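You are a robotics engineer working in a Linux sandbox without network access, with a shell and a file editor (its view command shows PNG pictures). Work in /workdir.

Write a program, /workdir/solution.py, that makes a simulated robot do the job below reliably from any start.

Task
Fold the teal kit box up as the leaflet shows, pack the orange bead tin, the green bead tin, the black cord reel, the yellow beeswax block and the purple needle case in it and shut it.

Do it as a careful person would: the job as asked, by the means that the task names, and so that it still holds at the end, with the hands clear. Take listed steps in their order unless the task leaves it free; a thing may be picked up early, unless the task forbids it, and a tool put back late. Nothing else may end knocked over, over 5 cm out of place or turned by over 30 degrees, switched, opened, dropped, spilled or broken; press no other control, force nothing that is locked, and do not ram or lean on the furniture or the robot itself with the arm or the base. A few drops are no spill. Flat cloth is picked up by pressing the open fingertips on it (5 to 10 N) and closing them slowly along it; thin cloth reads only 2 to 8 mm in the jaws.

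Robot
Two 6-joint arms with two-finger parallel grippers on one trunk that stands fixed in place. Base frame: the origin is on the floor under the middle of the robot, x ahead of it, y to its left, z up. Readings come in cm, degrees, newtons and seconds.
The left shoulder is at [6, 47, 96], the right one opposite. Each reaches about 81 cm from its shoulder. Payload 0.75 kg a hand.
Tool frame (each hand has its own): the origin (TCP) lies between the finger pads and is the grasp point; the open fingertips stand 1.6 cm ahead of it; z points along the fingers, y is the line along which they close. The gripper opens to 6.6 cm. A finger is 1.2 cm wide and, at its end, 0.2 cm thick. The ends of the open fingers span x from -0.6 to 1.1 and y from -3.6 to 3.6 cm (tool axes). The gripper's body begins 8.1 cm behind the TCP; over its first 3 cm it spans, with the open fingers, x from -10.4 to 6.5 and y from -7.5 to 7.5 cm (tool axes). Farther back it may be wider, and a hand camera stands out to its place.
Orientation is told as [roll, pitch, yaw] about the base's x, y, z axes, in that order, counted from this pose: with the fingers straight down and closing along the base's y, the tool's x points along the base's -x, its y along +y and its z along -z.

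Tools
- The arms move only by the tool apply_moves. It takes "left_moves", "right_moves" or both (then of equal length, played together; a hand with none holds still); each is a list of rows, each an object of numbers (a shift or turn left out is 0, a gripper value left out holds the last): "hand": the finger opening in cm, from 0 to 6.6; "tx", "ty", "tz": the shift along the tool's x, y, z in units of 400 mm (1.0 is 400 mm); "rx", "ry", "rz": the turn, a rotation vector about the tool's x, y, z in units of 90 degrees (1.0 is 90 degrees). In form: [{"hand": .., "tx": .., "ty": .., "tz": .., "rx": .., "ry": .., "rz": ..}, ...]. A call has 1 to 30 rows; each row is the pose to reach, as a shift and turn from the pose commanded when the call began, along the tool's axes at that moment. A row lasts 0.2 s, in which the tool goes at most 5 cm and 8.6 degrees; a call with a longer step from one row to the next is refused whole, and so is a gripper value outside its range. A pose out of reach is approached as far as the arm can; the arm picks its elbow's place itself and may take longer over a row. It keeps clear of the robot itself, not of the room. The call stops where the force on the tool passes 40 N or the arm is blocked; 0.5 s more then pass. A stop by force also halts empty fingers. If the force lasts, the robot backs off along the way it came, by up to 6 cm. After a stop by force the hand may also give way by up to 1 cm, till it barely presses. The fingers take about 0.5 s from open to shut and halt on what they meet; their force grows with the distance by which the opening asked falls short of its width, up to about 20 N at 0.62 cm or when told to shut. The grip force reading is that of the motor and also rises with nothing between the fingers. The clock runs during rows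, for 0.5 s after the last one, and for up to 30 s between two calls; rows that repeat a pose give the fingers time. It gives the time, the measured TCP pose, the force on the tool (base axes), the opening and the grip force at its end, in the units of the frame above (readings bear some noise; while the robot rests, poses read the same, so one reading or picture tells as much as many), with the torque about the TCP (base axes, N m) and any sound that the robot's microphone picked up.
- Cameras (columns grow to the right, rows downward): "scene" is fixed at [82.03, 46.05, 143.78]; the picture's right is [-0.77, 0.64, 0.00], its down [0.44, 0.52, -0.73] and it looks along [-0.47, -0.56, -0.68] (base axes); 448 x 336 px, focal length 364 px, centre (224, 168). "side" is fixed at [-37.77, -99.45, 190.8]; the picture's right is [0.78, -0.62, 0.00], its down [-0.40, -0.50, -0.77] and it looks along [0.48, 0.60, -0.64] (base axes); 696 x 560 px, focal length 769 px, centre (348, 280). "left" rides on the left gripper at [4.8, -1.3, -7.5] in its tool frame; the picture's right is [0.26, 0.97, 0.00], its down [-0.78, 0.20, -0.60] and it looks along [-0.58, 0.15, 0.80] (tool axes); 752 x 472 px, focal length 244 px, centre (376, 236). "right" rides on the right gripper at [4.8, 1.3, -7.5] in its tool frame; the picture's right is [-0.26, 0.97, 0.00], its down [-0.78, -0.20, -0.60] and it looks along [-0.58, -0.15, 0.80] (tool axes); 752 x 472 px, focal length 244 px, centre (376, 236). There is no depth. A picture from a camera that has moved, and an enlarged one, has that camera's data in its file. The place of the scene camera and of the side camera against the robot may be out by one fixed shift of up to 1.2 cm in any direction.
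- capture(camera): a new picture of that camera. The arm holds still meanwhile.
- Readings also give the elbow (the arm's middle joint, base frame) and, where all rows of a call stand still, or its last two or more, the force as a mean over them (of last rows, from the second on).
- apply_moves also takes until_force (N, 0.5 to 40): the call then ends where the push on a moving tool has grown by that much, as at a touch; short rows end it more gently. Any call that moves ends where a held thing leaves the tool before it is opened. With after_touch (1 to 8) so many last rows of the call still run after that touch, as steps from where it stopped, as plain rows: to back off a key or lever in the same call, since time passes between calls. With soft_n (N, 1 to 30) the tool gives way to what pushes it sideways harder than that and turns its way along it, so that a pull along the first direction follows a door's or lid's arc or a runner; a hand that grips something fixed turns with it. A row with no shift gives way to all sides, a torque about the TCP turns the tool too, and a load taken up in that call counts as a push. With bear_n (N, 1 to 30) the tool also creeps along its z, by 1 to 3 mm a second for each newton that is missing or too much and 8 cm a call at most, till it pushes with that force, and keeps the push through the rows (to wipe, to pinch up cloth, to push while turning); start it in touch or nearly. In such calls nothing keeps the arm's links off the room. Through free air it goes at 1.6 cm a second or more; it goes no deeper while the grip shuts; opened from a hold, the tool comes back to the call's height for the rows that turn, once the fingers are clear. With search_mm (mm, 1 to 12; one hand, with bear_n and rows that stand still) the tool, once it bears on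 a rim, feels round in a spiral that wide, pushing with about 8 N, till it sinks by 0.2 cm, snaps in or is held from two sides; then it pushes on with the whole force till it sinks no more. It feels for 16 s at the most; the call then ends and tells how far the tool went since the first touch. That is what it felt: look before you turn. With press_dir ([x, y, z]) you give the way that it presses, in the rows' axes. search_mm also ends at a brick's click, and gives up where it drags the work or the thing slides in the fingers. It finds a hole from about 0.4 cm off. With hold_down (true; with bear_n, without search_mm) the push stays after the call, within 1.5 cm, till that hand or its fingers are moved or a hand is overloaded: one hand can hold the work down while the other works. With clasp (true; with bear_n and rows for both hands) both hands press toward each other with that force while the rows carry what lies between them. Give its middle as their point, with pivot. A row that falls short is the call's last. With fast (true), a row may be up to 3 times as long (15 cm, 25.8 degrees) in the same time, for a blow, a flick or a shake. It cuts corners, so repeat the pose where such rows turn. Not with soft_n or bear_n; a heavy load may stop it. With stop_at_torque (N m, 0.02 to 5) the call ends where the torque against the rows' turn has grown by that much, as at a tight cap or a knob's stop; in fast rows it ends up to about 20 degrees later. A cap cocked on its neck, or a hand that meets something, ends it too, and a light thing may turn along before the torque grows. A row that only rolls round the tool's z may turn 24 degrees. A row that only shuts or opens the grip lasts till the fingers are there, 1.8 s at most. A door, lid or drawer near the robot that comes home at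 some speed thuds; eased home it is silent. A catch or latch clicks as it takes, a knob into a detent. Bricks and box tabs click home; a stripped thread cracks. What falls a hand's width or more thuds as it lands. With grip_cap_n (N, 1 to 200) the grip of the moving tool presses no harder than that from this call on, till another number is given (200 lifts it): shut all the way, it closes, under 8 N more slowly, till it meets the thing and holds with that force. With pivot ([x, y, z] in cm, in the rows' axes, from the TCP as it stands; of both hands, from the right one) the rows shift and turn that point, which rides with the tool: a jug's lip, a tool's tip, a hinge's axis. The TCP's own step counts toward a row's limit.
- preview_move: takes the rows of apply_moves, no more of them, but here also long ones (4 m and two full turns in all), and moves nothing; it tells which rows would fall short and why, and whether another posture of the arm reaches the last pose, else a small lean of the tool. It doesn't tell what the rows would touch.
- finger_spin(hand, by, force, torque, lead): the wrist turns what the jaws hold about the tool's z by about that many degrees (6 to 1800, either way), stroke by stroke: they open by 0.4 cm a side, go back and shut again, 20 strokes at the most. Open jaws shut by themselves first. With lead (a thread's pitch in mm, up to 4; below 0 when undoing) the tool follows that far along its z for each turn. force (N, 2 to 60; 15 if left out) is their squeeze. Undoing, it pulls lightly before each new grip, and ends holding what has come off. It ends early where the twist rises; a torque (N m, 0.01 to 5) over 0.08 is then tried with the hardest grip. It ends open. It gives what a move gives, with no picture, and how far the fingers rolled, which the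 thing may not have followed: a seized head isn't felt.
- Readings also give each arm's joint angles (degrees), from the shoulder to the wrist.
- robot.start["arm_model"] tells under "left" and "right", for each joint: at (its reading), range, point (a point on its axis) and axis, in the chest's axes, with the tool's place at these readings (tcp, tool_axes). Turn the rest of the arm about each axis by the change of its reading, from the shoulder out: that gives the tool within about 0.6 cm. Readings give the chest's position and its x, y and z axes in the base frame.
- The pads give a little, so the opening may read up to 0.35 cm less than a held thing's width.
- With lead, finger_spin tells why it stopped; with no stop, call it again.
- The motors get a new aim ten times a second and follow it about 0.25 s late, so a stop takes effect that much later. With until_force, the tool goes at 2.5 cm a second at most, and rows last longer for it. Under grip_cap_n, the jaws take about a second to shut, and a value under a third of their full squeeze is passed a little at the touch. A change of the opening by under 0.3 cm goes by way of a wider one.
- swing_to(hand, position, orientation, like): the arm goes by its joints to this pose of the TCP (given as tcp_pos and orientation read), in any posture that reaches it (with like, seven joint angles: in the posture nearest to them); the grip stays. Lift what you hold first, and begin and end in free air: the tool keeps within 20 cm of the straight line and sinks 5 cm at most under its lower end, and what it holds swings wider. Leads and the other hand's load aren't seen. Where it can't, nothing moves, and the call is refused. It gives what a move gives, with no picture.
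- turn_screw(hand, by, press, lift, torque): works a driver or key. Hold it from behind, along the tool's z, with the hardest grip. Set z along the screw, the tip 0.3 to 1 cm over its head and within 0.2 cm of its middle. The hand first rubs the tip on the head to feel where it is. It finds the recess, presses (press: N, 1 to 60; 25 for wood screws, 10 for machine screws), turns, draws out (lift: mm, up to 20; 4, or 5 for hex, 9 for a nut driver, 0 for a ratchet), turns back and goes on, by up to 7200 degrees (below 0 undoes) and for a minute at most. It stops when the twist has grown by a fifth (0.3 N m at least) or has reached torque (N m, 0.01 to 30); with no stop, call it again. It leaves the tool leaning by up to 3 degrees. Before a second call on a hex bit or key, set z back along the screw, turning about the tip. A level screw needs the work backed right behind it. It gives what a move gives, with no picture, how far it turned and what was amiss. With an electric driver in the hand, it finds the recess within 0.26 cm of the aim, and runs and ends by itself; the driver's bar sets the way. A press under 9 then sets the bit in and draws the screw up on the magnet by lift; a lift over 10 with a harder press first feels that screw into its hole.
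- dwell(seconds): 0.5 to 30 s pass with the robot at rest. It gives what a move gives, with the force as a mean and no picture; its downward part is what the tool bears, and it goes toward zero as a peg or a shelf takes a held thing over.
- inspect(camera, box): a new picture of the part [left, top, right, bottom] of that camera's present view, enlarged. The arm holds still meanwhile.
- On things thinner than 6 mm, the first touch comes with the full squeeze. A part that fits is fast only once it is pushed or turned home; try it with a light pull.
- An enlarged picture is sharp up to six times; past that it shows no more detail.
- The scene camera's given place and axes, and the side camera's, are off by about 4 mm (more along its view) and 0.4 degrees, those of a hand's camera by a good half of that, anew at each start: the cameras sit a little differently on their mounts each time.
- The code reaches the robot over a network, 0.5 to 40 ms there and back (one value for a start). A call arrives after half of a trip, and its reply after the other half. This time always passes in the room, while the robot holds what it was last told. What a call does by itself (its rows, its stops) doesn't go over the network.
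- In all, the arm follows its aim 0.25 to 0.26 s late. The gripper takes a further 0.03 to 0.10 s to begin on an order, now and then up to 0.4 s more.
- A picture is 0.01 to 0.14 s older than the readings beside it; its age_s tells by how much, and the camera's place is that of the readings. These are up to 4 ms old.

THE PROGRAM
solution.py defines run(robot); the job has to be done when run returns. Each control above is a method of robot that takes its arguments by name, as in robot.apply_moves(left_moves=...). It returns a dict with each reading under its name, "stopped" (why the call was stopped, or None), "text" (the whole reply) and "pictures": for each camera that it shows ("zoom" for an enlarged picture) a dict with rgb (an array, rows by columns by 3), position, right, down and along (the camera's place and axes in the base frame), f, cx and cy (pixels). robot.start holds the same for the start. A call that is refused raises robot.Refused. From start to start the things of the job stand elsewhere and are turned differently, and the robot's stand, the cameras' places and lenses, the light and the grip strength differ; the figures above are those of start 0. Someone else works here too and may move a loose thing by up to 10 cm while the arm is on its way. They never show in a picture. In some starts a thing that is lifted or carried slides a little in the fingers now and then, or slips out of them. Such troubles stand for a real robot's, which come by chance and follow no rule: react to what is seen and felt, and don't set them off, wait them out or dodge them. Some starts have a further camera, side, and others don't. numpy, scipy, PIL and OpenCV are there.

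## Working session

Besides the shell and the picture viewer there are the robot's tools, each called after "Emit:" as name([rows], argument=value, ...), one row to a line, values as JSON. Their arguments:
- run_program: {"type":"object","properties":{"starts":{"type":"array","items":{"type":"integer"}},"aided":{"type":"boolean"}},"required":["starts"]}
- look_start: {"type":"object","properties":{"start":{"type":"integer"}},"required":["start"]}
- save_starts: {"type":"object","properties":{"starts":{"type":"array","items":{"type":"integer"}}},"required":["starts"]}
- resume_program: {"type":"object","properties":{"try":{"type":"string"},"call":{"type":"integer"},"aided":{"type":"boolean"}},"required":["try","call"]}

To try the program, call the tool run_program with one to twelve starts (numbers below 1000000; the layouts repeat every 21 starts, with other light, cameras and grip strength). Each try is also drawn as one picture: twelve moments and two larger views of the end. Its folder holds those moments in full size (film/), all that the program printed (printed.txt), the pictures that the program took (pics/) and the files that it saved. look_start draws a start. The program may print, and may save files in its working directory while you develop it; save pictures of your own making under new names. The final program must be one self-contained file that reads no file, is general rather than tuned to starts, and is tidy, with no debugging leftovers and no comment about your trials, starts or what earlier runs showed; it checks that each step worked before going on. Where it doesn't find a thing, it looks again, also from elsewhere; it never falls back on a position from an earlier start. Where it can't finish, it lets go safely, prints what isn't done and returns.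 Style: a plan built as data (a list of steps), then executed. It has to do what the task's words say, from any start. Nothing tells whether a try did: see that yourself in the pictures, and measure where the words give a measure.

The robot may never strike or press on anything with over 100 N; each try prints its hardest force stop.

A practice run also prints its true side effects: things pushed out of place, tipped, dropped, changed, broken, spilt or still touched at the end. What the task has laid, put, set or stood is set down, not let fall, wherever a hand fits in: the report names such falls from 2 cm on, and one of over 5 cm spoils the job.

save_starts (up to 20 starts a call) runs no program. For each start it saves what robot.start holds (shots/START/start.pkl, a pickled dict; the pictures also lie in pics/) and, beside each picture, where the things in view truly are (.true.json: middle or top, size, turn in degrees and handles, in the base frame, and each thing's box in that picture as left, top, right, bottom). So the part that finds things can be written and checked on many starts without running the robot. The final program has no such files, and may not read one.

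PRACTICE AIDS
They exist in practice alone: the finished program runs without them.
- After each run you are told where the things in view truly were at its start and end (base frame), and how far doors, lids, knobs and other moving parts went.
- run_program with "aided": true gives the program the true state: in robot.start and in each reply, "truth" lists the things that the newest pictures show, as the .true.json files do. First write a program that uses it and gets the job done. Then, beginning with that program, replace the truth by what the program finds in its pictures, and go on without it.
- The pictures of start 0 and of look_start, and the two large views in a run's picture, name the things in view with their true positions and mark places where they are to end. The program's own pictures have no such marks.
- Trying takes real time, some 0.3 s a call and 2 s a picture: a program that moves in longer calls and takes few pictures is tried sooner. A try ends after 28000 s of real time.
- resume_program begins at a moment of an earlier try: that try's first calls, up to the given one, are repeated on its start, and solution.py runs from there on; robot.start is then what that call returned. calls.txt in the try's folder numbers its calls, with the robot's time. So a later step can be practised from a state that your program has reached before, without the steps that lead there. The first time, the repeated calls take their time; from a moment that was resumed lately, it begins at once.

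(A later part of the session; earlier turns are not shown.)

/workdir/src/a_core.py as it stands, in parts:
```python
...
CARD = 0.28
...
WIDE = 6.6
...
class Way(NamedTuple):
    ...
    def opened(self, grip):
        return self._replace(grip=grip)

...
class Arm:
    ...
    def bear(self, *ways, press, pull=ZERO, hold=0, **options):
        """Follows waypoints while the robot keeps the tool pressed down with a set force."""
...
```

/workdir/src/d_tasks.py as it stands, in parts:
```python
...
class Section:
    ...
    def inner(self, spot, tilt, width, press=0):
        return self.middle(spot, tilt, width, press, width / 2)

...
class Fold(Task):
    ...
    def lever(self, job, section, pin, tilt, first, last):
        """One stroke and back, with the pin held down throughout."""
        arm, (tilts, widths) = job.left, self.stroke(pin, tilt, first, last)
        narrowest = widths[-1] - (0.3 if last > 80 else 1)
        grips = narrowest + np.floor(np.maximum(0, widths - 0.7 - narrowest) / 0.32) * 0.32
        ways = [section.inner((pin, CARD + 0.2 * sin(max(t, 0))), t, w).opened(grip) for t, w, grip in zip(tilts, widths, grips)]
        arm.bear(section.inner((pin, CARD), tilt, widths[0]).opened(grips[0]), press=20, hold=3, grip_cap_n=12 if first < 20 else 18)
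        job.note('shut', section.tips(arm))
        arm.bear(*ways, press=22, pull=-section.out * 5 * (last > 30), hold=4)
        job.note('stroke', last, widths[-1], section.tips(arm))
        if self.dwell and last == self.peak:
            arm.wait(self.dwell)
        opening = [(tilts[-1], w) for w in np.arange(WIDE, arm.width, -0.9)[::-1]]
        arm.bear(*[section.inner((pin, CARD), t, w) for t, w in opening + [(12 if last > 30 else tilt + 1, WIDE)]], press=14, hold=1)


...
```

```bash
cd /workdir && cat src/e_job.py
```

```text
# ---------------------------------------------------------------- where the box can stand

GRID = np.mgrid[28:59:2, -2:47:2, -180:180:10]
PLACES = GRID.reshape(3, -1).T.astype(float)
PARKS = {'left': Way(np.array([28.0, 48, 108]), FINGERS_DOWN, ZERO),
         'right': Way(np.array([30.0, -46, 108]), FINGERS_DOWN, ZERO)}


def grid_links():
    """Pairs of neighbouring places, and how far the card shifts and turns between them."""
    cells, links = np.indices(GRID.shape[1:]).reshape(3, -1).T, []
    for step in np.mgrid[-1:2, -1:2, -1:2].reshape(3, -1).T[14:]:
        ends = cells + step
        ends[:, 2] %= GRID.shape[3]
        keep = np.flatnonzero(np.all((ends >= 0) & (ends < GRID.shape[1:]), 1))
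        links.append((keep, np.ravel_multi_index(ends[keep].T, GRID.shape[1:]), np.tile(step * [2, 2, 2.5], (len(keep), 1))))
    return [np.concatenate(part) for part in zip(*links)]


LINKS = grid_links()


def handles(box):
    """Ways to take hold of the box at the origin: pinching a raised side, or pressing on a small flat panel."""
    pinches, presses = [], []
    for side, sign in (('left', -1), ('right', 1)):
        for flip in (1, -1):
            if box[side + ' side'] > 45:
                spot = along_card((2.8, box[side + ' side']), face=0)
                pinches.append(Way(on_table(((8.65 + spot[0]) * sign, 1), spot[1]), aim_tool(-UP, X * flip), grip=0))
            presses += [Way(on_table((x * sign, y), CARD), aim_tool(-UP, Y * flip), grip=6)
                        for part, x, y in (('side', 10.8, 0), ('wing', 9.6, 17.4)) if box[f'{side} {part}'] < 15]
    return pinches + presses * (len(pinches) < 4)


def fingertips(ways):
    """The low places where the fingers will be."""
    tips = np.array([way.tcp + way.rot @ (TIPS + Y * side * (way.grip or 0) / 2 * 1.4) for way in ways for side in (1, -1)])
    return tips[tips[:, 2] < TABLE + 3] if len(tips) else np.zeros((0, 3))


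# ---------------------------------------------------------------- the job

class Job:
    """What is known about the box, the things and the room, and the moves that all tasks share."""

    def __init__(self, robot):
        self.robot, self.room = robot, Room()
        self.left, self.right = self.arms = Arm(robot, 'left'), Arm(robot, 'right')
        self.box, self.things, self.views, self.parked, self.maps = None, {}, [], set(), {}
        self.active = self.left

    def note(self, *values):
        pass

    # ------------------------------------------------------------ getting about

    def travel(self, arm, way, alone=True):
        """Goes by the joints to a waypoint in free air, over the lowest arch that clears everything."""
        other = self.arms[arm is self.left]
        if alone and other.side not in self.parked:
            self.travel(other, PARKS[other.side], alone=False)
            self.parked.add(other.side)
        self.parked.discard(arm.side)
        self.active = arm
        first, last, routes = arm.joints, inverse(arm.side, way.tcp, way.rot)[0], []
        for before, after in ((0, 0), (0, 7), (7, 0), (7, 7), (0, 16), (16, 0), (16, 16), (28, 28)):
            corners = [first, first - np.radians(before) * np.eye(6)[1], last - np.radians(after) * np.eye(6)[1], last]
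            poses = [forward(arm.side, q)[:2] for q in densify(corners, 0.16)]
            room = self.room.clearance(arm.side, *map(np.array, zip(*poses)), self.box)
            spare = min(0, room.min() - min(2, room[0], room[-1]) + 0.3)
            routes.append((spare, [corners[i] for i, lift in ((1, before), (2, after)) if lift]))
            if spare == 0:
                break
        for q in max(routes, key=lambda route: route[0])[1]:
            arm.swing(Way(*forward(arm.side, q)[:2], ZERO))
        arm.swing(way._replace(grip=None, force=ZERO))

    def let_go(self):
        """Opens both hands where they are and lifts them clear."""
        for arm in self.arms:
            for _ in range(2):
                try:
                    if arm.side not in self.parked:
                        arm.rise(min(max(12, arm.way.point[2] - TABLE + 3), 25))
                    break
                except Trouble:
                    continue

    # ------------------------------------------------------------ looking

    def shoot(self, arm, points=None):
        if arm.width < WIDE - 0.2:
            arm.move(arm.way.opened(WIDE), hold=1)
        if points is None:
            return View(self.robot.capture(camera=arm.side)['pictures'][arm.side], arm)
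        return View(self.robot.inspect(camera=arm.side, box=zoom_box(arm, points))['pictures']['zoom'], arm)

    def visit(self, lookouts, score):
        """Goes to the best lookout that the arm finds a way to."""
        for _ in range(4):
            best = score.argmax()
            try:
                self.travel(lookouts.arm, lookouts.way(best))
                return best
            except Trouble:
                score = score - 9 * (norm(lookouts.joints - lookouts.joints[best], axis=1) < 0.5)
        raise Trouble(f'the {lookouts.arm.side} hand gets to no place to look from')

    def scan(self, arm, area, views, count):
        """Adds pictures until each point of an area has been seen twice from nearby, or for `count` times."""
        spots = area[np.linspace(0, len(area) - 1, 9).astype(int)]
        lookouts = Lookouts(arm, self.room, self.box, spots, (32, 42), (0, 22))
        sees = lookouts.sees(area) & (norm(area - lookouts.eyes[:, None], axis=2) < 48)
        for _ in range(count):
            seen = sum((np.isfinite(view.colours(area[None])[0, :, 0]) & (norm(area - view.eye, axis=1) < 48)
                        for view in views), np.zeros(len(area)))
            gain = sees @ np.clip(2 - seen, 0, 2) ** 2 / len(area)
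            if gain.max() < 0.04:
                break
            self.visit(lookouts, gain - 0.02 * lookouts.effort)
            views.append(self.shoot(arm))

    @staticmethod
    def match_blank(guesses, view):
        """The best fit of the flat blank to one picture whose camera may be well off."""
        fits = []
        for guess in guesses:
            box = refine(guess, [view], guess.state, FLAT_DOUBT, (2.5, 1.6, 0.8, 0.4, 0.2, 0.15), wobble=LOOSE_CAMERA)[0]
            found, due = agreement(box, [view])
            fits.append((found.sum() - 0.4 * due.sum(), found.sum() / max(due.sum(), 60), box, view.match(box, 0.15)))
            view.wobble = np.zeros(6)
            view.pose_camera()
        return max(fits, key=lambda fit: fit[0])[1:]

    def find_blank(self):
        """Finds the flat blank, from high above the table."""
        area = grid_points((22, -10), (11, 15), 4, 0).reshape(-1, 3)
        lookouts = Lookouts(self.left, self.room, None, [on_table((43, y)) for y in (6, 16, 26)], (48,), (0, 15, 25))
        score = lookouts.sees(area).mean(1) - 0.1 * lookouts.effort
        for _ in range(5):
            used = self.visit(lookouts, score)
            view, scene = self.shoot(self.left), View(self.robot.capture(camera='scene')['pictures']['scene'])
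            guesses = search(Box([42, 18] + [0] * (STATE - 2)), [view, scene], 20)
            share, box, match = self.match_blank([fine for guess in guesses for fine in search(guess, [view], 4, 0)], view)
            if share > 0.65:
                return box, match
            score -= 0.5 * (norm(lookouts.joints - lookouts.joints[used], axis=1) < 1)
        raise Trouble("the flat box isn't to be seen")

    def calibrate(self):
        """Learns the arms' zero errors and the cameras' seats from varied pictures of the blank."""
        self.box, first = self.find_blank()
        matches, points = [first], self.box.points(EDGES[::12])
        spots = [self.box.at(x, y) for x, y in ((0, 5), (-9, -6), (9, -6), (-8, 17), (8, 17))]
        for arm, distances, slants in ((self.left, (22, 30), (0, 20, 35)), (self.right, (24, 32, 42), (0, 20, 35, 50))):
            lookouts = Lookouts(arm, self.room, self.box, spots, distances, slants)
            worth = lookouts.sees(points).mean(1) / norm(lookouts.eyes - points.mean(0), axis=1)
            novelty, chosen = np.full(len(worth), 2.0), []
            for _ in range(7):
                chosen.append((worth * novelty).argmax())
                novelty = np.minimum(novelty, norm((lookouts.joints - lookouts.joints[chosen[-1]]) * [2, 2, 2, 1.3, 1.6, 0.6], axis=1))
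            for i in sorted(chosen, key=lambda i: -lookouts.joints[i, 5] * np.sign(arm.joints[5])):
                self.visit(lookouts, -norm(lookouts.joints - lookouts.joints[i], axis=1))
                view = self.shoot(arm)
                share, _, match = self.match_blank(search(self.box, [view], 8, 10), view)
                matches += [match] * int(share > 0.6)
            if sum(match.view.arm is arm for match in matches) < 3:
                raise Trouble(f"the {arm.side} hand's camera doesn't make out the box")
        for scale in (3, 1, 0.3, 0.08):
            self.box = adjust(self.box, matches, self.box.state, FLAT_DOUBT, scale, arms=self.arms)[0]
        for arm in self.arms:
            arm.take_stock()
        self.views = [match.view for match in matches]

    def survey(self):
        """Calibrates, maps the table and finds the five things."""
        self.calibrate()
        self.scan(self.right, grid_points((25, -26), (11, 11), 4, 0).reshape(-1, 3), self.views, 4)
        self.scan(self.left, grid_points((28, 18), (12, 10), 4, 0).reshape(-1, 3), self.views, 2)
        self.room.chart(self.views, self.box)
        self.spot(THINGS, self.views)
        for thing in THINGS:
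            if thing not in self.things:
                self.seek(thing)
        self.rightmost = min(place[1] for place in self.things.values())

    def spot(self, things, views):
        """Notes where these things show in the pictures, and tells whether all of them did."""
        top = TopView(views, MAP_POINTS + UP * 1.9, self.room.bare(self.box))
        allowed = (self.room.to_clutter > 1.5) & (MAP_POINTS[..., 0] > 20) & (MAP_POINTS[..., 1] > -32)
        spots = {thing: spot_thing(thing, top, allowed) for thing in things}
        for thing, spot in spots.items():
            if spot is not None:
                like = top.like(thing) * (norm(top.points[..., :2] - spot, axis=2) < thing.radius + 0.3)
                offsets = (top.points[..., :2] - spot) @ [1, 1j]
                self.things[thing] = np.array([*spot, np.degrees(np.angle(np.sum(like * offsets ** 2))) / 2])
        return all(spot is not None for spot in spots.values())

    def seek(self, thing):
        """Looks for a thing round where it was last seen, then all over the table."""
        middles = [self.things[thing][:2]] * (thing in self.things) + [(42, -10), (42, 12), (42, 32)]
        for middle in middles:
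            views = []
            area = grid_points(np.subtract(middle, 16), (9, 9), 4, 0).reshape(-1, 3)
            self.scan(self.left if middle[1] > 5 else self.right, area[(area[:, 0] > 22) & (area[:, 0] < 66)], views, 3)
            if views and self.spot([thing], views):
                return
        raise Trouble(f"the {thing.name} isn't to be found")

    def look(self, expected=None, arm=None):
        """Fits the model to new pictures; the creases that were worked on may be far from what is expected."""
        expected, arm = expected or {}, arm or self.left
        prior = self.box.folded(expected)
        doubt = np.array([3, 3, 10] + [(40, 9)[name == 'inner wall'] if name in expected else
                                       3 if abs(prior[name]) > 0.5 else 0.05 for name in NAMES[1:]], float)
        worked = CARRIED[EDGE_PANEL][:, [NAMES.index(name) for name in expected]].any(1)
        outline, focus = prior.points(EDGES[::10]), prior.points(EDGES[worked | ~worked.any()][::4])
        lookouts = Lookouts(arm, self.room, prior, [outline.mean(0), (outline.mean(0) + focus.mean(0)) / 2], (30, 37), (0, 17, 32))
        score = (lookouts.sees(outline).mean(1) + lookouts.sees(focus).mean(1) - 0.07 * lookouts.effort
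                 - 0.006 * norm(lookouts.eyes - focus.mean(0), axis=1) - 0.5 * lookouts.sights[:, 2])
        self.views = []
        for count in range(5):
            used = self.visit(lookouts, score)
            score -= 0.6 * (lookouts.sights @ lookouts.sights[used] > cos(26))
            self.views = self.views[-2:] + [self.shoot(arm, outline if count < 2 else None)]
            fits = [fit_box(prior, self.views, doubt)]
            if fits[0][2] < 0.8:
                starts = [prior] + [self.box] * (count > 0)
                fits += [fit_box(guess, self.views, doubt if count < 2 else np.maximum(doubt, 6))
                         for start in starts for guess in search(start, self.views, 12, 30, 1)]
            box, spread, share = max(fits, key=lambda fit: merit(fit[0], self.views))
            self.note('look', count, share, spread[[SLOT[name] for name in expected]])
            if share > 0.8 - 0.07 * count and all(spread[SLOT[name]] < 1.2 + 2 * count for name in expected if name in SEEN_WELL):
                self.box = box
                return
        raise Trouble("the box can't be made out")

    # ------------------------------------------------------------ moving the box

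    def loose_things(self):
        return [thing for thing in self.things if not self.inside(thing)]

    def inside(self, thing):
        x, y, _ = (on_table(self.things[thing]) - self.box.origin) @ self.box.axes
        return abs(x) < 7.3 and -4.4 < y < 4.8

    def in_the_way(self, points, places, margin):
        """For each loose thing, at which places of the box some of its low points would touch it."""
        points, axes = points[points[:, 2] < TABLE + 3], turn(places[:, 2:] * UP)
        return {thing: distance_to(np.einsum('ni,nij->nj', on_table(self.things[thing]) - places * [1, 1, 0], axes), points)
                < thing.radius + margin for thing in self.loose_things()}

    def fitness(self, task, box, places):
        """The leeway that a task has at each place of the box, for each of its choices."""
        box = box.moved(ZERO)
        return np.array([np.min([self.room.leeway_at(side, ways, places) for side, ways in task.course(box, choice).items()]
                                + [np.full(len(places), 9.0)], 0) for choice in task.choices])

    def workspace(self, task):
        """The card and the fingertips' places in a task, for the box at the origin."""
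        box = self.box.moved(ZERO)
        return np.concatenate([box.points(FACES), fingertips(task.course(box, task.choices[0]).get('left', []))])

    def ready(self, task):
        here = self.box.place[None]
        return self.fitness(task, self.box, here).max() > 0.3 and self.room.gap_at(self.box, here)[0] > -1.5

    def choose_route(self, tasks):
        """The first stretch, in one hold, of the cheapest way to a place that suits the next tasks."""
        box, count = self.box, len(PLACES)
        gap = self.room.gap_at(box, PLACES)
        toll = (1 + 25 * np.clip(1.5 - gap, 0, 9) + 3 * sum(self.in_the_way(box.moved(ZERO).points(FACES), PLACES, 1.2).values())
                + 9 * np.clip(self.rightmost + 4 - PLACES[:, 1], 0, 9))
        holds, links, starts = [(arm, hold) for arm in self.arms for hold in handles(box)], [], []
        here = norm(wrap(PLACES - box.place) * [1, 1, 0.25], axis=1)
        for k, (arm, hold) in enumerate(holds):
            held = self.room.leeway_at(arm.side, [hold, hold.shifted(UP * 6)], np.vstack([PLACES, box.place])) > 0.6
            first, last, step = (part[held[LINKS[0]] & held[LINKS[1]]] for part in LINKS)
            length = norm(step * [1, 1, 5 if hold.grip else 1], axis=1) * (1 + (arm is self.right))
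            links.append((first + k * count, last + k * count, length * (toll[first] + toll[last]) / 4))
            cells = np.flatnonzero(held[:-1])
            links.append((cells + k * count, cells + len(holds) * count, np.full(len(cells), 22.0)))
            if held[-1] and here[cells].min() < 4:
                starts.append(k * count + cells[here[cells].argmin()])
        if not starts:
            raise Trouble('the box is out of reach')
        first, last, cost = (np.concatenate(part) for part in zip(*links))
        graph = sparse.csr_matrix((cost, (first, last)), shape=(count * (len(holds) + 1),) * 2)
        costs, sources, _ = csgraph.dijkstra(graph, False, starts, return_predecessors=True, min_only=True)
        worth, still = np.zeros(count), np.ones(count, bool)
        for i, task in enumerate(tasks[:7]):
            if task not in self.maps:
                self.maps[task] = np.minimum(self.fitness(task, box, PLACES).max(0), self.room.gap_at(box, PLACES) + 0.5)
            still &= self.maps[task] > (1.2 if i else 0.8)
            worth += still * (22 + 3 * np.minimum(self.maps[task], 3)) * bool(task.course(box, 1))
            box = box.folded(task.outcome)
        worth += (14 * np.minimum(self.maps[tasks[0]], 3) - 1e4 * (self.maps[tasks[0]] <= 0.8) - 3 * toll
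                  - 35 * sum(self.in_the_way(self.workspace(tasks[0]), PLACES, 2).values()))
        totals = costs - np.tile(worth, len(holds) + 1)
        nodes = [totals.argmin()]
        if totals[nodes[0]] > 5e3:
            raise Trouble(f'there is no room to work on the {tasks[0].name}')
        while sources[nodes[0]] >= 0:
            nodes.insert(0, sources[nodes[0]])
        self.note('route', PLACES[nodes[-1] % count], self.maps[tasks[0]][nodes[-1] % count], costs[nodes[-1]], len({node // count for node in nodes}))
        k = nodes[0] // count
        stretch = nodes[:next((i for i, node in enumerate(nodes) if node // count != k), None)]
        return *holds[k], PLACES[np.array(stretch) % count]

    def slide(self, arm, hold, places):
        """Slides the box through places."""
        first = hold.placed(self.box.place)
        path = [hold.placed(place) for place in places[min(1, len(places) - 1):]]
        self.travel(arm, first.shifted(UP * 7))
        if hold.grip:
            arm.move(first.shifted(UP * 1.2))
            arm.move(first, step=0.5)
            arm.bear(first, press=10, hold=3)
            arm.bear(*path, press=10, hold=3)
            self.note('dragged', path[-1].point - arm.where().point, turn_between(arm.where().rot, path[-1].rot))
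            arm.bear(path[-1].shifted((path[-1].point - arm.where().point) * [1, 1, 0]), press=10, hold=3)
            arm.way = arm.where()
        else:
            arm.move(first.shifted(UP * 4).opened(4.5), first.opened(4.5), hold=1)
            arm.move(first, hold=2)
            if arm.width < 0.08:
                return arm.rise(9)
            arm.move(*[way.shifted(UP * 0.15) for way in [first] + path], angle=7)
            arm.move(path[-1], hold=1)
            arm.move(path[-1].opened(4.5), hold=1)
        arm.rise(9)
        packed = [thing for thing in self.things if self.inside(thing)]
        before, self.box = self.box, self.box.moved(places[-1])
        for thing in packed:
            self.things[thing][:2] = self.box.at(*(on_table(self.things[thing]) - before.origin) @ before.axes)[:2]

    def clear_away(self, points, places):
        """Puts aside the things that these points of the box would touch at these places."""
        swept = np.concatenate([points @ turn(UP * place[2]).T + place * [1, 1, 0] for place in [self.box.place, *places]])
        blocking = [thing for thing, touched in self.in_the_way(points, places, 0.8).items() if touched.any()]
        for thing in blocking:
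            spots = self.free_spots(thing, swept)
            spots[:, 3] += 0.3 * spots[:, 1] + 0.1 * norm(spots[:, :2] - self.things[thing][:2], axis=1)
            self.note('aside', thing.name)
            self.transfer(thing, spots, 0)
        return bool(blocking)

    def make_ready(self, tasks):
        """Brings the box to a place where the first task can be done, and tells how to do it there."""
        for _ in range(7):
            if self.ready(tasks[0]):
                if self.clear_away(self.workspace(tasks[0]), self.box.place[None]):
                    self.look()
                if self.ready(tasks[0]):
                    return tasks[0].choices[self.fitness(tasks[0], self.box, self.box.place[None]).argmax()]
            arm, hold, places = self.choose_route(tasks)
            if self.clear_away(self.box.moved(ZERO).points(FACES), places[min(2, len(places) - 1):]):
                self.look()
            self.slide(arm, hold, places)
            self.look()
        raise Trouble(f"the box doesn't get to a place for the {tasks[0].name}")

    # ------------------------------------------------------------ moving the things

    def free_spots(self, thing, taken):
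        """Places on the table for a thing, as rows of x, y, direction and cost."""
        spots = grid_points((29, self.rightmost), (13, 14), 2.5, 0).reshape(-1, 3)
        others = np.array([on_table(place) for other, place in self.things.items() if other is not thing])
        room = np.minimum.reduce([distance_to(spots, taken) - 1, distance_to(spots, others) - 1.5,
                                  lookup(self.room.to_clutter, spots)]) - thing.radius
        return np.array([(x, y, angle, -min(spare, 4)) for (x, y, _), spare in zip(spots, room) if spare > 1.5
                         for angle in range(0, 360, 45)]).reshape(-1, 4)

    def grasps(self, thing, arm):
        """Ways to grasp the thing where it lies, for the thing at the origin, each with its cost."""
        place = self.things[thing]
        others = [(on_table(spot), other.radius * 0.9) for other, spot in self.things.items() if other is not thing]
        card, options = self.box.points(FACES), []
        low_card = card[card[:, 2] < TABLE + 6]
        for closing in range(0, 360, 15 if thing.length == thing.width else 90):
            across = thing.width if closing % 180 else thing.length
            opening = min(WIDE, across + 2)
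            tips = on_table(place) + np.outer([1, -1], level(place[2] + closing)) * (opening / 2 + 0.4)
            room = min(distance_to(tips, low_card).min() - 0.5, *[norm(tips - at, axis=1).min() - radius for at, radius in others])
            for lean in (0, -12, 12, -24, 24, -35, 35):
                way = Way(on_table(ZERO, 0.55 + 0.6 * abs(sin(lean))), turn(level(closing) * lean) @ aim_tool(-UP, level(closing)), grip=opening)
                spare = self.room.leeway_at(arm.side, [way, way.shifted(UP * 7)], place[None])[0]
                if spare > 0.4:
                    options.append((abs(lean) / 8 + 4 * (across > thing.width) - min(spare, 2.5) - 3 * min(room, 1.5), closing, way))
        return options

    def choose_transfer(self, thing, targets, floor):
        """The arm, the grasp and the target for the cheapest way of moving a thing to one of the targets."""
        options, place = [], self.things[thing]
        for arm in self.arms:
            grasps = sorted(self.grasps(thing, arm), key=lambda option: option[0])
            for cost, closing, way in grasps[:None if floor else 12]:
                places = targets[:, :3] - UP * (closing + 90 if thing.length == thing.width else 0)
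                spare = self.room.leeway_at(arm.side, [way, way.shifted(UP * 6)], places)
                costs = cost + targets[:, 3] - np.minimum(spare, 2.5) + abs(wrap(places[:, 2] - place[2])) / 120
                if not (floor and closing % 180 == 0 and thing.length != thing.width):
                    options += [(costs[i] + (arm is self.right), arm, way, places[i]) for i in np.argsort(costs) if spare[i] > 0.4][:6]
        for _, arm, way, target in sorted(options, key=lambda option: option[0])[:150]:
            for height in (3.0, 5.3)[bool(floor):]:
                ends = [way.shifted(UP * height).placed(spot) for spot in (place, target)]
                path = between(*ends, 3, 20)
                room = self.room.clearance(arm.side, np.array([w.tcp for w in path]), np.array([w.rot for w in path]), self.box, 0)
                if room.min() > -0.1:
                    return arm, way, target, height
        return None

    def transfer(self, thing, targets, floor):
        """Moves a thing to the best of some targets; False if no hand can get it to any of them."""
        for _ in range(4):
            choice = self.choose_transfer(thing, targets, floor) if len(targets) else None
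            if not choice:
                return False
            arm, way, target, height = choice
            before = self.things[thing]
            self.travel(arm, way.placed(before).shifted(UP * 7))
            seen = measure_thing(thing, self.shoot(arm), before[:2], self.room.bare(self.box))
            self.note('measured', arm.side, before, seen, target)
            if seen is None:
                self.seek(thing)
                continue
            seen[2] = before[2] + wrap(seen[2] - before[2], 90) * (thing.length != thing.width)
            self.things[thing] = seen
            if norm(seen[:2] - before[:2]) < 1.5 and abs(seen[2] - before[2]) < 20:
                break
        self.carry(arm, thing, way.placed(self.things[thing]), way.placed(target).shifted(UP * floor), height - floor)
        self.things[thing] = target.copy()
        return True

    def carry(self, arm, thing, pick, put, height):
        """Picks a thing up, carries it low and sets it down."""
        arm.settle(pick.shifted(UP * 2.6), within=0.15)
        arm.move(pick, step=1, hold=1)
        arm.move(pick.opened(0), hold=3, grip_cap_n=12)
        width, above = arm.width, put.shifted(UP * height).opened(0)
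        for way in (None, pick._replace(point=np.append(pick.point[:2], above.point[2]), grip=0), above):
            if way:
                arm.move(way, step=2.2)
            self.note('carry', arm.width)
            if not thing.width - 0.5 < arm.width < thing.length + 0.3:
                raise Trouble(f"the {thing.name} isn't in the hand")
        arm.settle(above, within=0.15)
        arm.move(put.opened(0), step=1, hold=2)
        arm.move(put.opened(width + 0.9), hold=2, grip_cap_n=200)
        arm.move(put.shifted(UP * 6).opened(None))
        arm.rise(10)

    # ------------------------------------------------------------ carrying out the plan

    def attempt(self, tasks):
        """One go at the first of the tasks, and a look at what came of it."""
        task = tasks[0]
        try:
            choice = self.make_ready(tasks)
            expected = task.attempt(self, choice) or {}
        except Trouble as trouble:
            print(f'{task.name}: {trouble}')
            self.let_go()
            expected = {}
        self.look({name: expected.get(name, self.box[name]) for name in task.outcome})
        if isinstance(task, Pack) and not self.spot([task.thing], self.views):
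            self.seek(task.thing)

    def carry_out(self, tasks, later):
        """Works on a step's tasks, the handiest first, until all are done."""
        tries = {task: task.tries for task in tasks}
        while pending := [task for task in tasks if not task.done(self)]:
            pending.sort(key=lambda task: (tries[task] == task.tries, not self.ready(task)))
            if not tries[pending[0]]:
                raise Trouble(f"the {pending[0].name} doesn't stay as it should")
            tries[pending[0]] -= 1
            self.attempt(pending + later)


FLAT_DOUBT = np.array([20, 20, 30] + [0.01] * (STATE - 3))
LOOSE_CAMERA = np.array([2, 2, 2, 0.06, 0.06, 0.06])
SEEN_WELL = [name for name in NAMES if name not in ('wall top', 'inner wall', 'flap')]


def run(robot):
    job, plan = Job(robot), make_plan()
    try:
        job.survey()
        while plan:
            job.carry_out(plan[0][1], [task for _, tasks in plan[1:] for task in tasks])
            plan.pop(0)
    except Trouble as trouble:
        print(f'Stopped, because {trouble}. Not done: ' + '; '.join(text for text, _ in plan) + '.')
        job.let_go()
```

```bash
cd /workdir && cat mk.py lg.sh dev/harness.py; ls dev; sed -n '/^class Fold/,/^class Ear/p' dev/d_tasks_pinch.bak
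```

```text
#!/usr/bin/env python3
"""mk.py final | mk.py STOP [LIMIT] [try call]"""
import sys,glob,base64,py_compile,os,time
os.chdir('/workdir'); s=''.join(open(f).read() for f in sorted(glob.glob('src/*.py')))
if sys.argv[1]!='final':
    a=sys.argv[1:]; ck=base64.b64encode(open(f'runs/{a[2]}/ck_{a[3]}.pkl','rb').read()).decode() if len(a)>2 else ''
    s+=f'\nSTOP={a[0]}\nLIMIT={a[1] if len(a)>1 else 3000}\nCALL0={a[3] if ck else 0}\nCK={ck!r}\n'+open('dev/harness.py').read()
    if os.path.exists('dev/extra.py'): s+=open('dev/extra.py').read()
open('solution.py','w').write(s); py_compile.compile('solution.py',doraise=True); print(time.strftime('%H:%M'),len(s.splitlines()))
#!/bin/bash
# lg.sh RUN START [grep -v pattern] [from] [count]
grep -v " end \| look \|^= est${3:+\\|$3}" runs/$1_start$2/log.txt | tail -n +${4:-1} | head -${5:-60} | cut -c1-150


# ---- development harness
import time as _time, pickle as _pickle, base64 as _b64, traceback as _tb, zlib as _zlib
SHORT=dict(zip(NAMES[1:],'FW WT IW BW LID FL LS LF LB LW RS RF RB RW'.split()))
def _f(v):
    if isinstance(v,np.ndarray): return str(np.round(v,2).tolist()).replace(' ','')
    return '%.2f'%v if isinstance(v,(float,np.floating)) else str(v)
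class Spy:
    def __init__(s,r): s.r,s.start,s.Refused,s.n,s.T,s.t,s.pics=r,r.start,r.Refused,CALL0,{},r.start.get('time',0),0; s.eat(r.start)
    def eat(s,rep):
        s.t=rep.get('time',s.t)
        for t in rep.get('truth',[]): s.T[t['name'].replace('teal kit box ','').replace('lid wing','wing').replace('lid flap','flap')]=t
    def __getattr__(s,name):
        def f(**k):
            s.n+=1; rep=getattr(s.r,name)(**k); s.eat(rep)
            if rep.get('stopped'): LOG.append('  STOP '+rep['stopped'][:130])
            if rep.get('heard'): LOG.append('  heard '+str(rep['heard']))
            return rep
        return f
LOG=[]
def _true(spy,names=None):
    T=spy.T
    if 'teal kit box' not in T: return ''
    b=T['teal kit box']; return ' '.join('%s%.0f'%(v,T[k]['now']) for k,v in SHORT.items() if k in T and (k in names if names else abs(T[k]['now'])>1))+' @%.1f,%.1f,%.0f t%.0f'%(*b['centre'][:2],b['yaw'],b['tilt'])
def _note(s,*v):
    a=s.active; names=list(getattr(s,'cur',Task).outcome)
    if names and names[0] in('wall top','front wall'): names=['front wall','wall top','inner wall']
    if names and names[0] in('back wall',): names=['back wall','lid','flap']
    LOG.append('  %d %s w%.2f g%.0f F%.0f | %s'%(s.robot.n,' '.join(map(_f,v)),a.width,a.squeeze,a.reply[a.side+'_contact_force'][2],_true(s.robot,names or ['x'])))
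    open('log.txt','w').write('\n'.join(LOG))
Job.note=_note
def _state(job,plan):
    return dict(err=[a.errors for a in job.arms],box=job.box.state,things={t.name:p for t,p in job.things.items()},parked=job.parked,rightmost=job.rightmost,
        clutter=_zlib.compress(np.packbits(job.room.to_clutter==0).tobytes()),edge=job.room.far_edge[0].astype(np.float16),table=job.room.table.astype(np.float16),step=len(plan),mount=[a.mount for a in job.arms],sent=[tuple(a.sent) for a in job.arms])
def _restore(job,plan,c):
    for a,e,m,sent in zip(job.arms,c['err'],c['mount'],c['sent']): a.errors=e; a.mount=m; a.take_stock(); a.sent=Way(*sent)
    job.box=Box(c['box']); job.things={t:c['things'][t.name] for t in THINGS}; job.parked=c['parked']; job.rightmost=c['rightmost']
    m=np.unpackbits(np.frombuffer(_zlib.decompress(c['clutter']),np.uint8))[:MAP_SHAPE[0]*MAP_SHAPE[1]].reshape(MAP_SHAPE)>0
    job.room.to_clutter=ndimage.distance_transform_edt(~m)*MAP_CELL; job.room.far_edge=np.tile(c['edge'].astype(float),(MAP_SHAPE[0],1)); job.room.table=c['table'].astype(float)
    del plan[:len(plan)-c['step']]
_attempt=Job.attempt
def _att(job,tasks):
    job.cur=tasks[0]; LOG.append('# %s call %d t=%.0f'%(tasks[0].name,job.robot.n,job.robot.t))
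    open('ck_%d.pkl'%job.robot.n,'wb').write(_pickle.dumps(_state(job,job.plan)))
    try: _attempt(job,tasks)
    finally:
        LOG.append('= est '+' '.join('%s%.0f'%(v,job.box[k]) for k,v in SHORT.items() if abs(job.box[k])>1)+' @%.1f,%.1f,%.0f'%tuple(job.box.place)); LOG.append('= tru '+_true(job.robot))
        SUM.append(SHORT.get(tasks[0].name,tasks[0].name.split()[0])+('%.0f'%job.box[tasks[0].name] if tasks[0].name in SHORT else '+' if tasks[0].done(job) else '-')); job.note('end')
    if _time.time()-T0>LIMIT: raise Trouble('dev time limit')
Job.attempt=_att
SUM=[]; T0=_time.time()
def print(*a): LOG.append('! '+' '.join(map(str,a))[:300]); SUM.append('!')
def run(robot):
    import builtins
    if CK:
        c=_pickle.loads(_b64.b64decode(CK)); robot.start['pictures']={s:dict(position=ZERO,right=X,down=Y,along=UP) for s in SHOULDER}
    job,plan=Job(Spy(robot)),make_plan(); job.plan=plan
    try:
        if CK: _restore(job,plan,c)
        else:
            job.survey(); T=job.robot.T
            LOG.append('survey '+_f(job.box.place)+' '+_true(job.robot)+' '+' '.join(_f(p[:2]-T[t.name]['centre'][:2]) for t,p in job.things.items() if t.name in T))
            cv2.imwrite('map.png',(np.exp(TopView(job.views,MAP_POINTS,job.room.bare(job.box)).light)*120*(1+0*MAP_POINTS[...,0])+100*(job.room.to_clutter==0))[::-1,::-1].clip(0,255).astype(np.uint8))
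        while plan and len(make_plan())-len(plan)<STOP:
            job.carry_out(plan[0][1],[t for _,ts in plan[1:] for t in ts]); plan.pop(0)
        open('ck_%d.pkl'%job.robot.n,'wb').write(_pickle.dumps(_state(job,plan)))
    except Trouble as e: LOG.append('TROUBLE %s'%e); SUM.append('TROUBLE %s'%str(e)[:80]); job.let_go()
    except Exception: LOG.append(_tb.format_exc()); SUM.append('CRASH '+_tb.format_exc()[-200:])
    open('log.txt','w').write('\n'.join(LOG))
    builtins.print(*SUM,'| calls',job.robot.n,'t %.0f real %.0f cpu %.0f'%(job.robot.t,_time.time()-T0,_time.process_time()))
d_tasks_pinch.bak
e1.py
e10.py
e11.py
e12.py
e13.py
e14.py
e15.py
e16.py
e17.py
e18.py
e19.py
e2.py
e20.py
e21.py
e22.py
e23.py
e24.py
e25.py
e26.py
e27.py
e28.py
e29.py
e3.py
e30.py
e31.py
e32.py
e33.py
e34.py
e35.py
e36.py
e37.py
e38.py
e39.py
e4.py
e40.py
e41.py
e42.py
e43.py
e44.py
e45.py
e46.py
e47.py
e48.py
e49.py
e5.py
e50.py
e51.py
e52.py
e6.py
e7.py
e8.py
e9.py
feas.py
feas2.py
fit1.py
fit2.py
fit3.py
fit4.py
fit5.py
fit6.py
grid.py
harness.py
kin.py
lib0.py
lidlog.py
maps.py
mont.py
mot0.py
mot1.py
p2.py
prim.py
rect.py
show.py
smoke.py
t1.py
t2.py
t3.py
t4.py
t5.py
tv.py
x1.py
class Fold(Task):
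    """Turns a panel up and well past its goal, so that it springs back to it."""
    tries = 8
    SPAN, STEEP = 6.3, 42

    def __init__(self, name, creases, at, out, length, peak, least, rest, overhang=0.0, dwell=0):
        self.name, self.creases, self.at, self.out, self.length = name, creases, at, out, length
        self.peak, self.least, self.overhang, self.dwell = peak, least, overhang, dwell
        self.outcome = dict(zip(creases, rest))

    def angle(self, box):
        return sum(box[name] for name in self.creases)

    def done(self, job):
        return self.angle(job.box) >= self.least

    def course(self, box, flip):
        section, length = Section(box, self.at, self.out, flip), self.length
        steepest = min(self.peak, 132)
        return {'left': [section.outer((length + 1 + self.overhang, 8), -4, self.SPAN),
                         section.outer((length + 1, 0.3), -22, 4), section.outer((length + 0.5, 0), -4, self.SPAN),
                         section.inner((length - self.SPAN, 0.3), self.STEEP, 5.6),
                         section.outer(along_card((length - 1.6, steepest)), steepest - 90, 0.3)]}

    def attempt(self, job, flip):
        section, angle = Section(job.box, self.at, self.out, flip), self.angle(job.box)
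        if angle < 17:
            self.crack(job, section, angle)
            return {self.creases[0]: 25}
        if angle > self.least - 15:
            self.peak, self.least = min(165, self.peak + self.least + 1 - angle), self.least - 1.5
        self.turn_over(job, section, angle)
        return self.outcome

    def crack(self, job, section, angle):
        """The inner finger holds the card down; the outer one bears on the edge and levers it up."""
        arm, span = job.left, self.SPAN
        edge = along_card((self.length, angle))[0]
        reach, tilt = edge + 0.5, -2.4
        job.travel(arm, section.outer((reach + self.overhang, 8), -4.5, span))
        arm.move(section.outer((reach + self.overhang, 5), -4.5, span), section.outer((reach, 1), -4.5, span))
        arm.move(section.outer((reach, 0.15), -4.5, span), step=0.4, hold=1)
        arm.bear(section.outer((reach, 0), -4.5, span), press=2, hold=2)
        for nudge in (1.2, 0.5, 0.5, 0.5):
            if section.tips(arm)[1, 0] < edge:
                break
            arm.bear(*[section.outer((reach - nudge * t, 0), -4.5, span) for t in (0.3, 0.6, 1)], press=2, hold=2)
            reach -= nudge
        pin = (reach - span, 0.3)
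        arm.bear(section.outer((reach, 0), -3.4, span), section.inner(pin, tilt, span), press=10, hold=1)
        for steepest in (14, self.STEEP) if angle < 6 else (self.STEEP,):
            for _ in range(3):
                arm.bear(section.inner(pin, tilt, span), press=20, hold=3)
                step = np.diff(section.tips(arm)[:, 1])[0] + CARD - 0.02
                job.note('level', step, section.tips(arm))
                if abs(step) < 0.05:
                    break
                tilt -= np.clip(np.degrees(step / span), -1, 1)
            arm.bear(section.inner(pin, tilt, span).opened(0), press=20, hold=3, grip_cap_n=12)
            job.note('shut', section.tips(arm))
            behind = span - self.length
            arm.bear(*[section.inner((pin[0], 0.3 + 0.2 * sin(max(t, 0))), t,
                                     behind * cos(t) + np.sqrt(self.length ** 2 - (behind * sin(t)) ** 2)).opened(0)
                       for t in (*(tilt + np.arange(0.7, 3, 0.7)), *np.arange(2, steepest + 2.5, 2.5))], press=20, hold=4)
            job.note('tilt', section.tips(arm))
            pin = (section.tips(arm)[0, 0], 0.3)
            if steepest < self.STEEP:
                arm.bear(section.inner(pin, steepest, WIDE), section.inner(pin, tilt + 1, WIDE), press=20, hold=1)
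                span = WIDE
        arm.bear(*[section.inner(pin, self.STEEP, w) for w in np.linspace(arm.width, WIDE, 4)], press=8, hold=1)
        arm.rise(9)

    def turn_over(self, job, section, angle):
        """Scoops the raised edge, pinches the panel and turns it; then one finger presses it further."""
        arm, edge = job.left, along_card((self.length, angle))
        first = np.clip(angle + 35, 68, 90)
        low = max(0.3, edge[1] - 1.9 * sin(first))
        hold_at = self.length - (edge[1] - low) / sin(first)
        scoop = (edge[0] - (edge[1] - low) / np.tan(np.radians(first - 5)) - 0.2, low)
        wide, tilt = 4 + self.overhang, first - 90

        def pinched(at_angle, press=3.0):
            return section.outer(along_card((hold_at, at_angle)), at_angle - 90, 0.3, press).opened(0)

        job.travel(arm, section.outer(edge + (1.5, 6 + 2 * self.overhang), tilt, wide))
        arm.move(section.outer((edge[0] + 1.2, edge[1] + 3), tilt, wide), section.outer((edge[0] + 1, low + 1.2), tilt, wide))
        arm.move(section.outer((edge[0] + 0.6, low), tilt, wide), section.outer(scoop, tilt, wide), step=0.4, hold=1)
        job.note('scoop', section.tips(arm))
        arm.move(*[section.outer(scoop, tilt, width) for width in np.linspace(wide, 1.4, 4)[1:]],
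                 section.outer(np.add(scoop, (0, 0.2)), tilt, 1).opened(0), hold=1)
        job.note('grip', section.tips(arm))
        steepest = min(self.peak, 132)
        arm.move(*[pinched(a) for a in np.linspace(first, steepest, 9)], hold=1)
        job.note('turned', section.tips(arm))
        if arm.width > 0.08 and self.peak > steepest:
            return self.press_on(job, section)
        if self.dwell:
            arm.wait(self.dwell)
        arm.move(*[section.outer(along_card((hold_at, a)), a - 90, 3 + self.overhang) for a in np.linspace(steepest, 70, 6)])
        arm.rise(9 + 2 * self.overhang)

    def press_on(self, job, section):
        """The inner finger lets go and holds the card down, while the outer one bends the panel further."""
        arm, tilt = job.left, self.STEEP
        tip = section.tips(arm)[1]
        arm.move(section.outer(tip, tilt, (tip[1] - CARD) / sin(tilt), 3), hold=2)
        pin, width = section.tips(arm)[0], arm.width
        job.note('opened', section.tips(arm))
        arm.bear(section.inner(pin, tilt, width).opened(None), press=22, hold=2)
        width -= (tip[1] - 0.23) / cos(tilt) * np.tan(np.radians(self.peak - 90 - tilt))
        arm.bear(section.inner(pin, tilt, width).opened(width - 0.3), press=22, hold=4)
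        job.note('pressed', section.tips(arm))
        if self.dwell:
            arm.wait(self.dwell)
        arm.bear(*[section.inner(pin, t, w) for t, w in np.linspace((tilt, width + 0.6), (8, 6), 7)], press=12)
        arm.rise(9)


class Ear(Task):
```

```bash
cd /workdir && python3 - <<'E'
s=open('src/d_tasks.py').read()
old=s[s.index("        narrowest = widths[-1] - (0.3 if last > 80 else 1)"):s.index("        ways = [section.inner((pin, CARD + 0.2")]
new="""        narrowest = widths[-1] - (0.3 if last > 80 else 1.8)
        grips = narrowest + np.floor(np.maximum(0, widths - 0.7 - narrowest) / 0.32) * 0.32 * (last > 80)
"""
s=s.replace(old,new)
s=s.replace("arm.bear(section.inner((pin, CARD), tilt, widths[0]).opened(grips[0]), press=20, hold=3, grip_cap_n=12 if first < 20 else 18)","arm.bear(section.inner((pin, CARD), tilt, min(WIDE, widths[0])).opened(grips[0]), press=20, hold=3, grip_cap_n=12 if first < 20 else 18)")
open('src/d_tasks.py','w').write(s)
E
python3 dev/smoke.py runs/080_start9/ck_43.pkl 2>&1 | tail -5; ./mk.py 1
```

```text
runs/080_start9/ck_43.pkl [ 38.   7. -83.] route [  40.   14. -130.] 3.7 31.6 1|left side|left side|left side|left side|right side|right side|right side|right side|left front ear|right front ear|left back ear|right back ear|wall top|wall top|route [ 46.  24. 110.] 3.0 17.6 1|front wall|front wall|inner wall|left wing|left wing|left wing|route [ 52.  22. 110.] 2.7 3.4 1|right wing|right wing|right wing|flap|flap|route [ 38.   6. -40.] 0.8 67.6 3|route [ 38.   6. -40.] 0.8 8.5 1|back wall|yellow beeswax block|yellow beeswax block|purple needle case|purple needle case|orange bead tin|green bead tin|black cord reel|black cord reel|lid {'left wing': (-0.2, 'left')} calls 595 t 1239 cpu 16 

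01:21 1897
```

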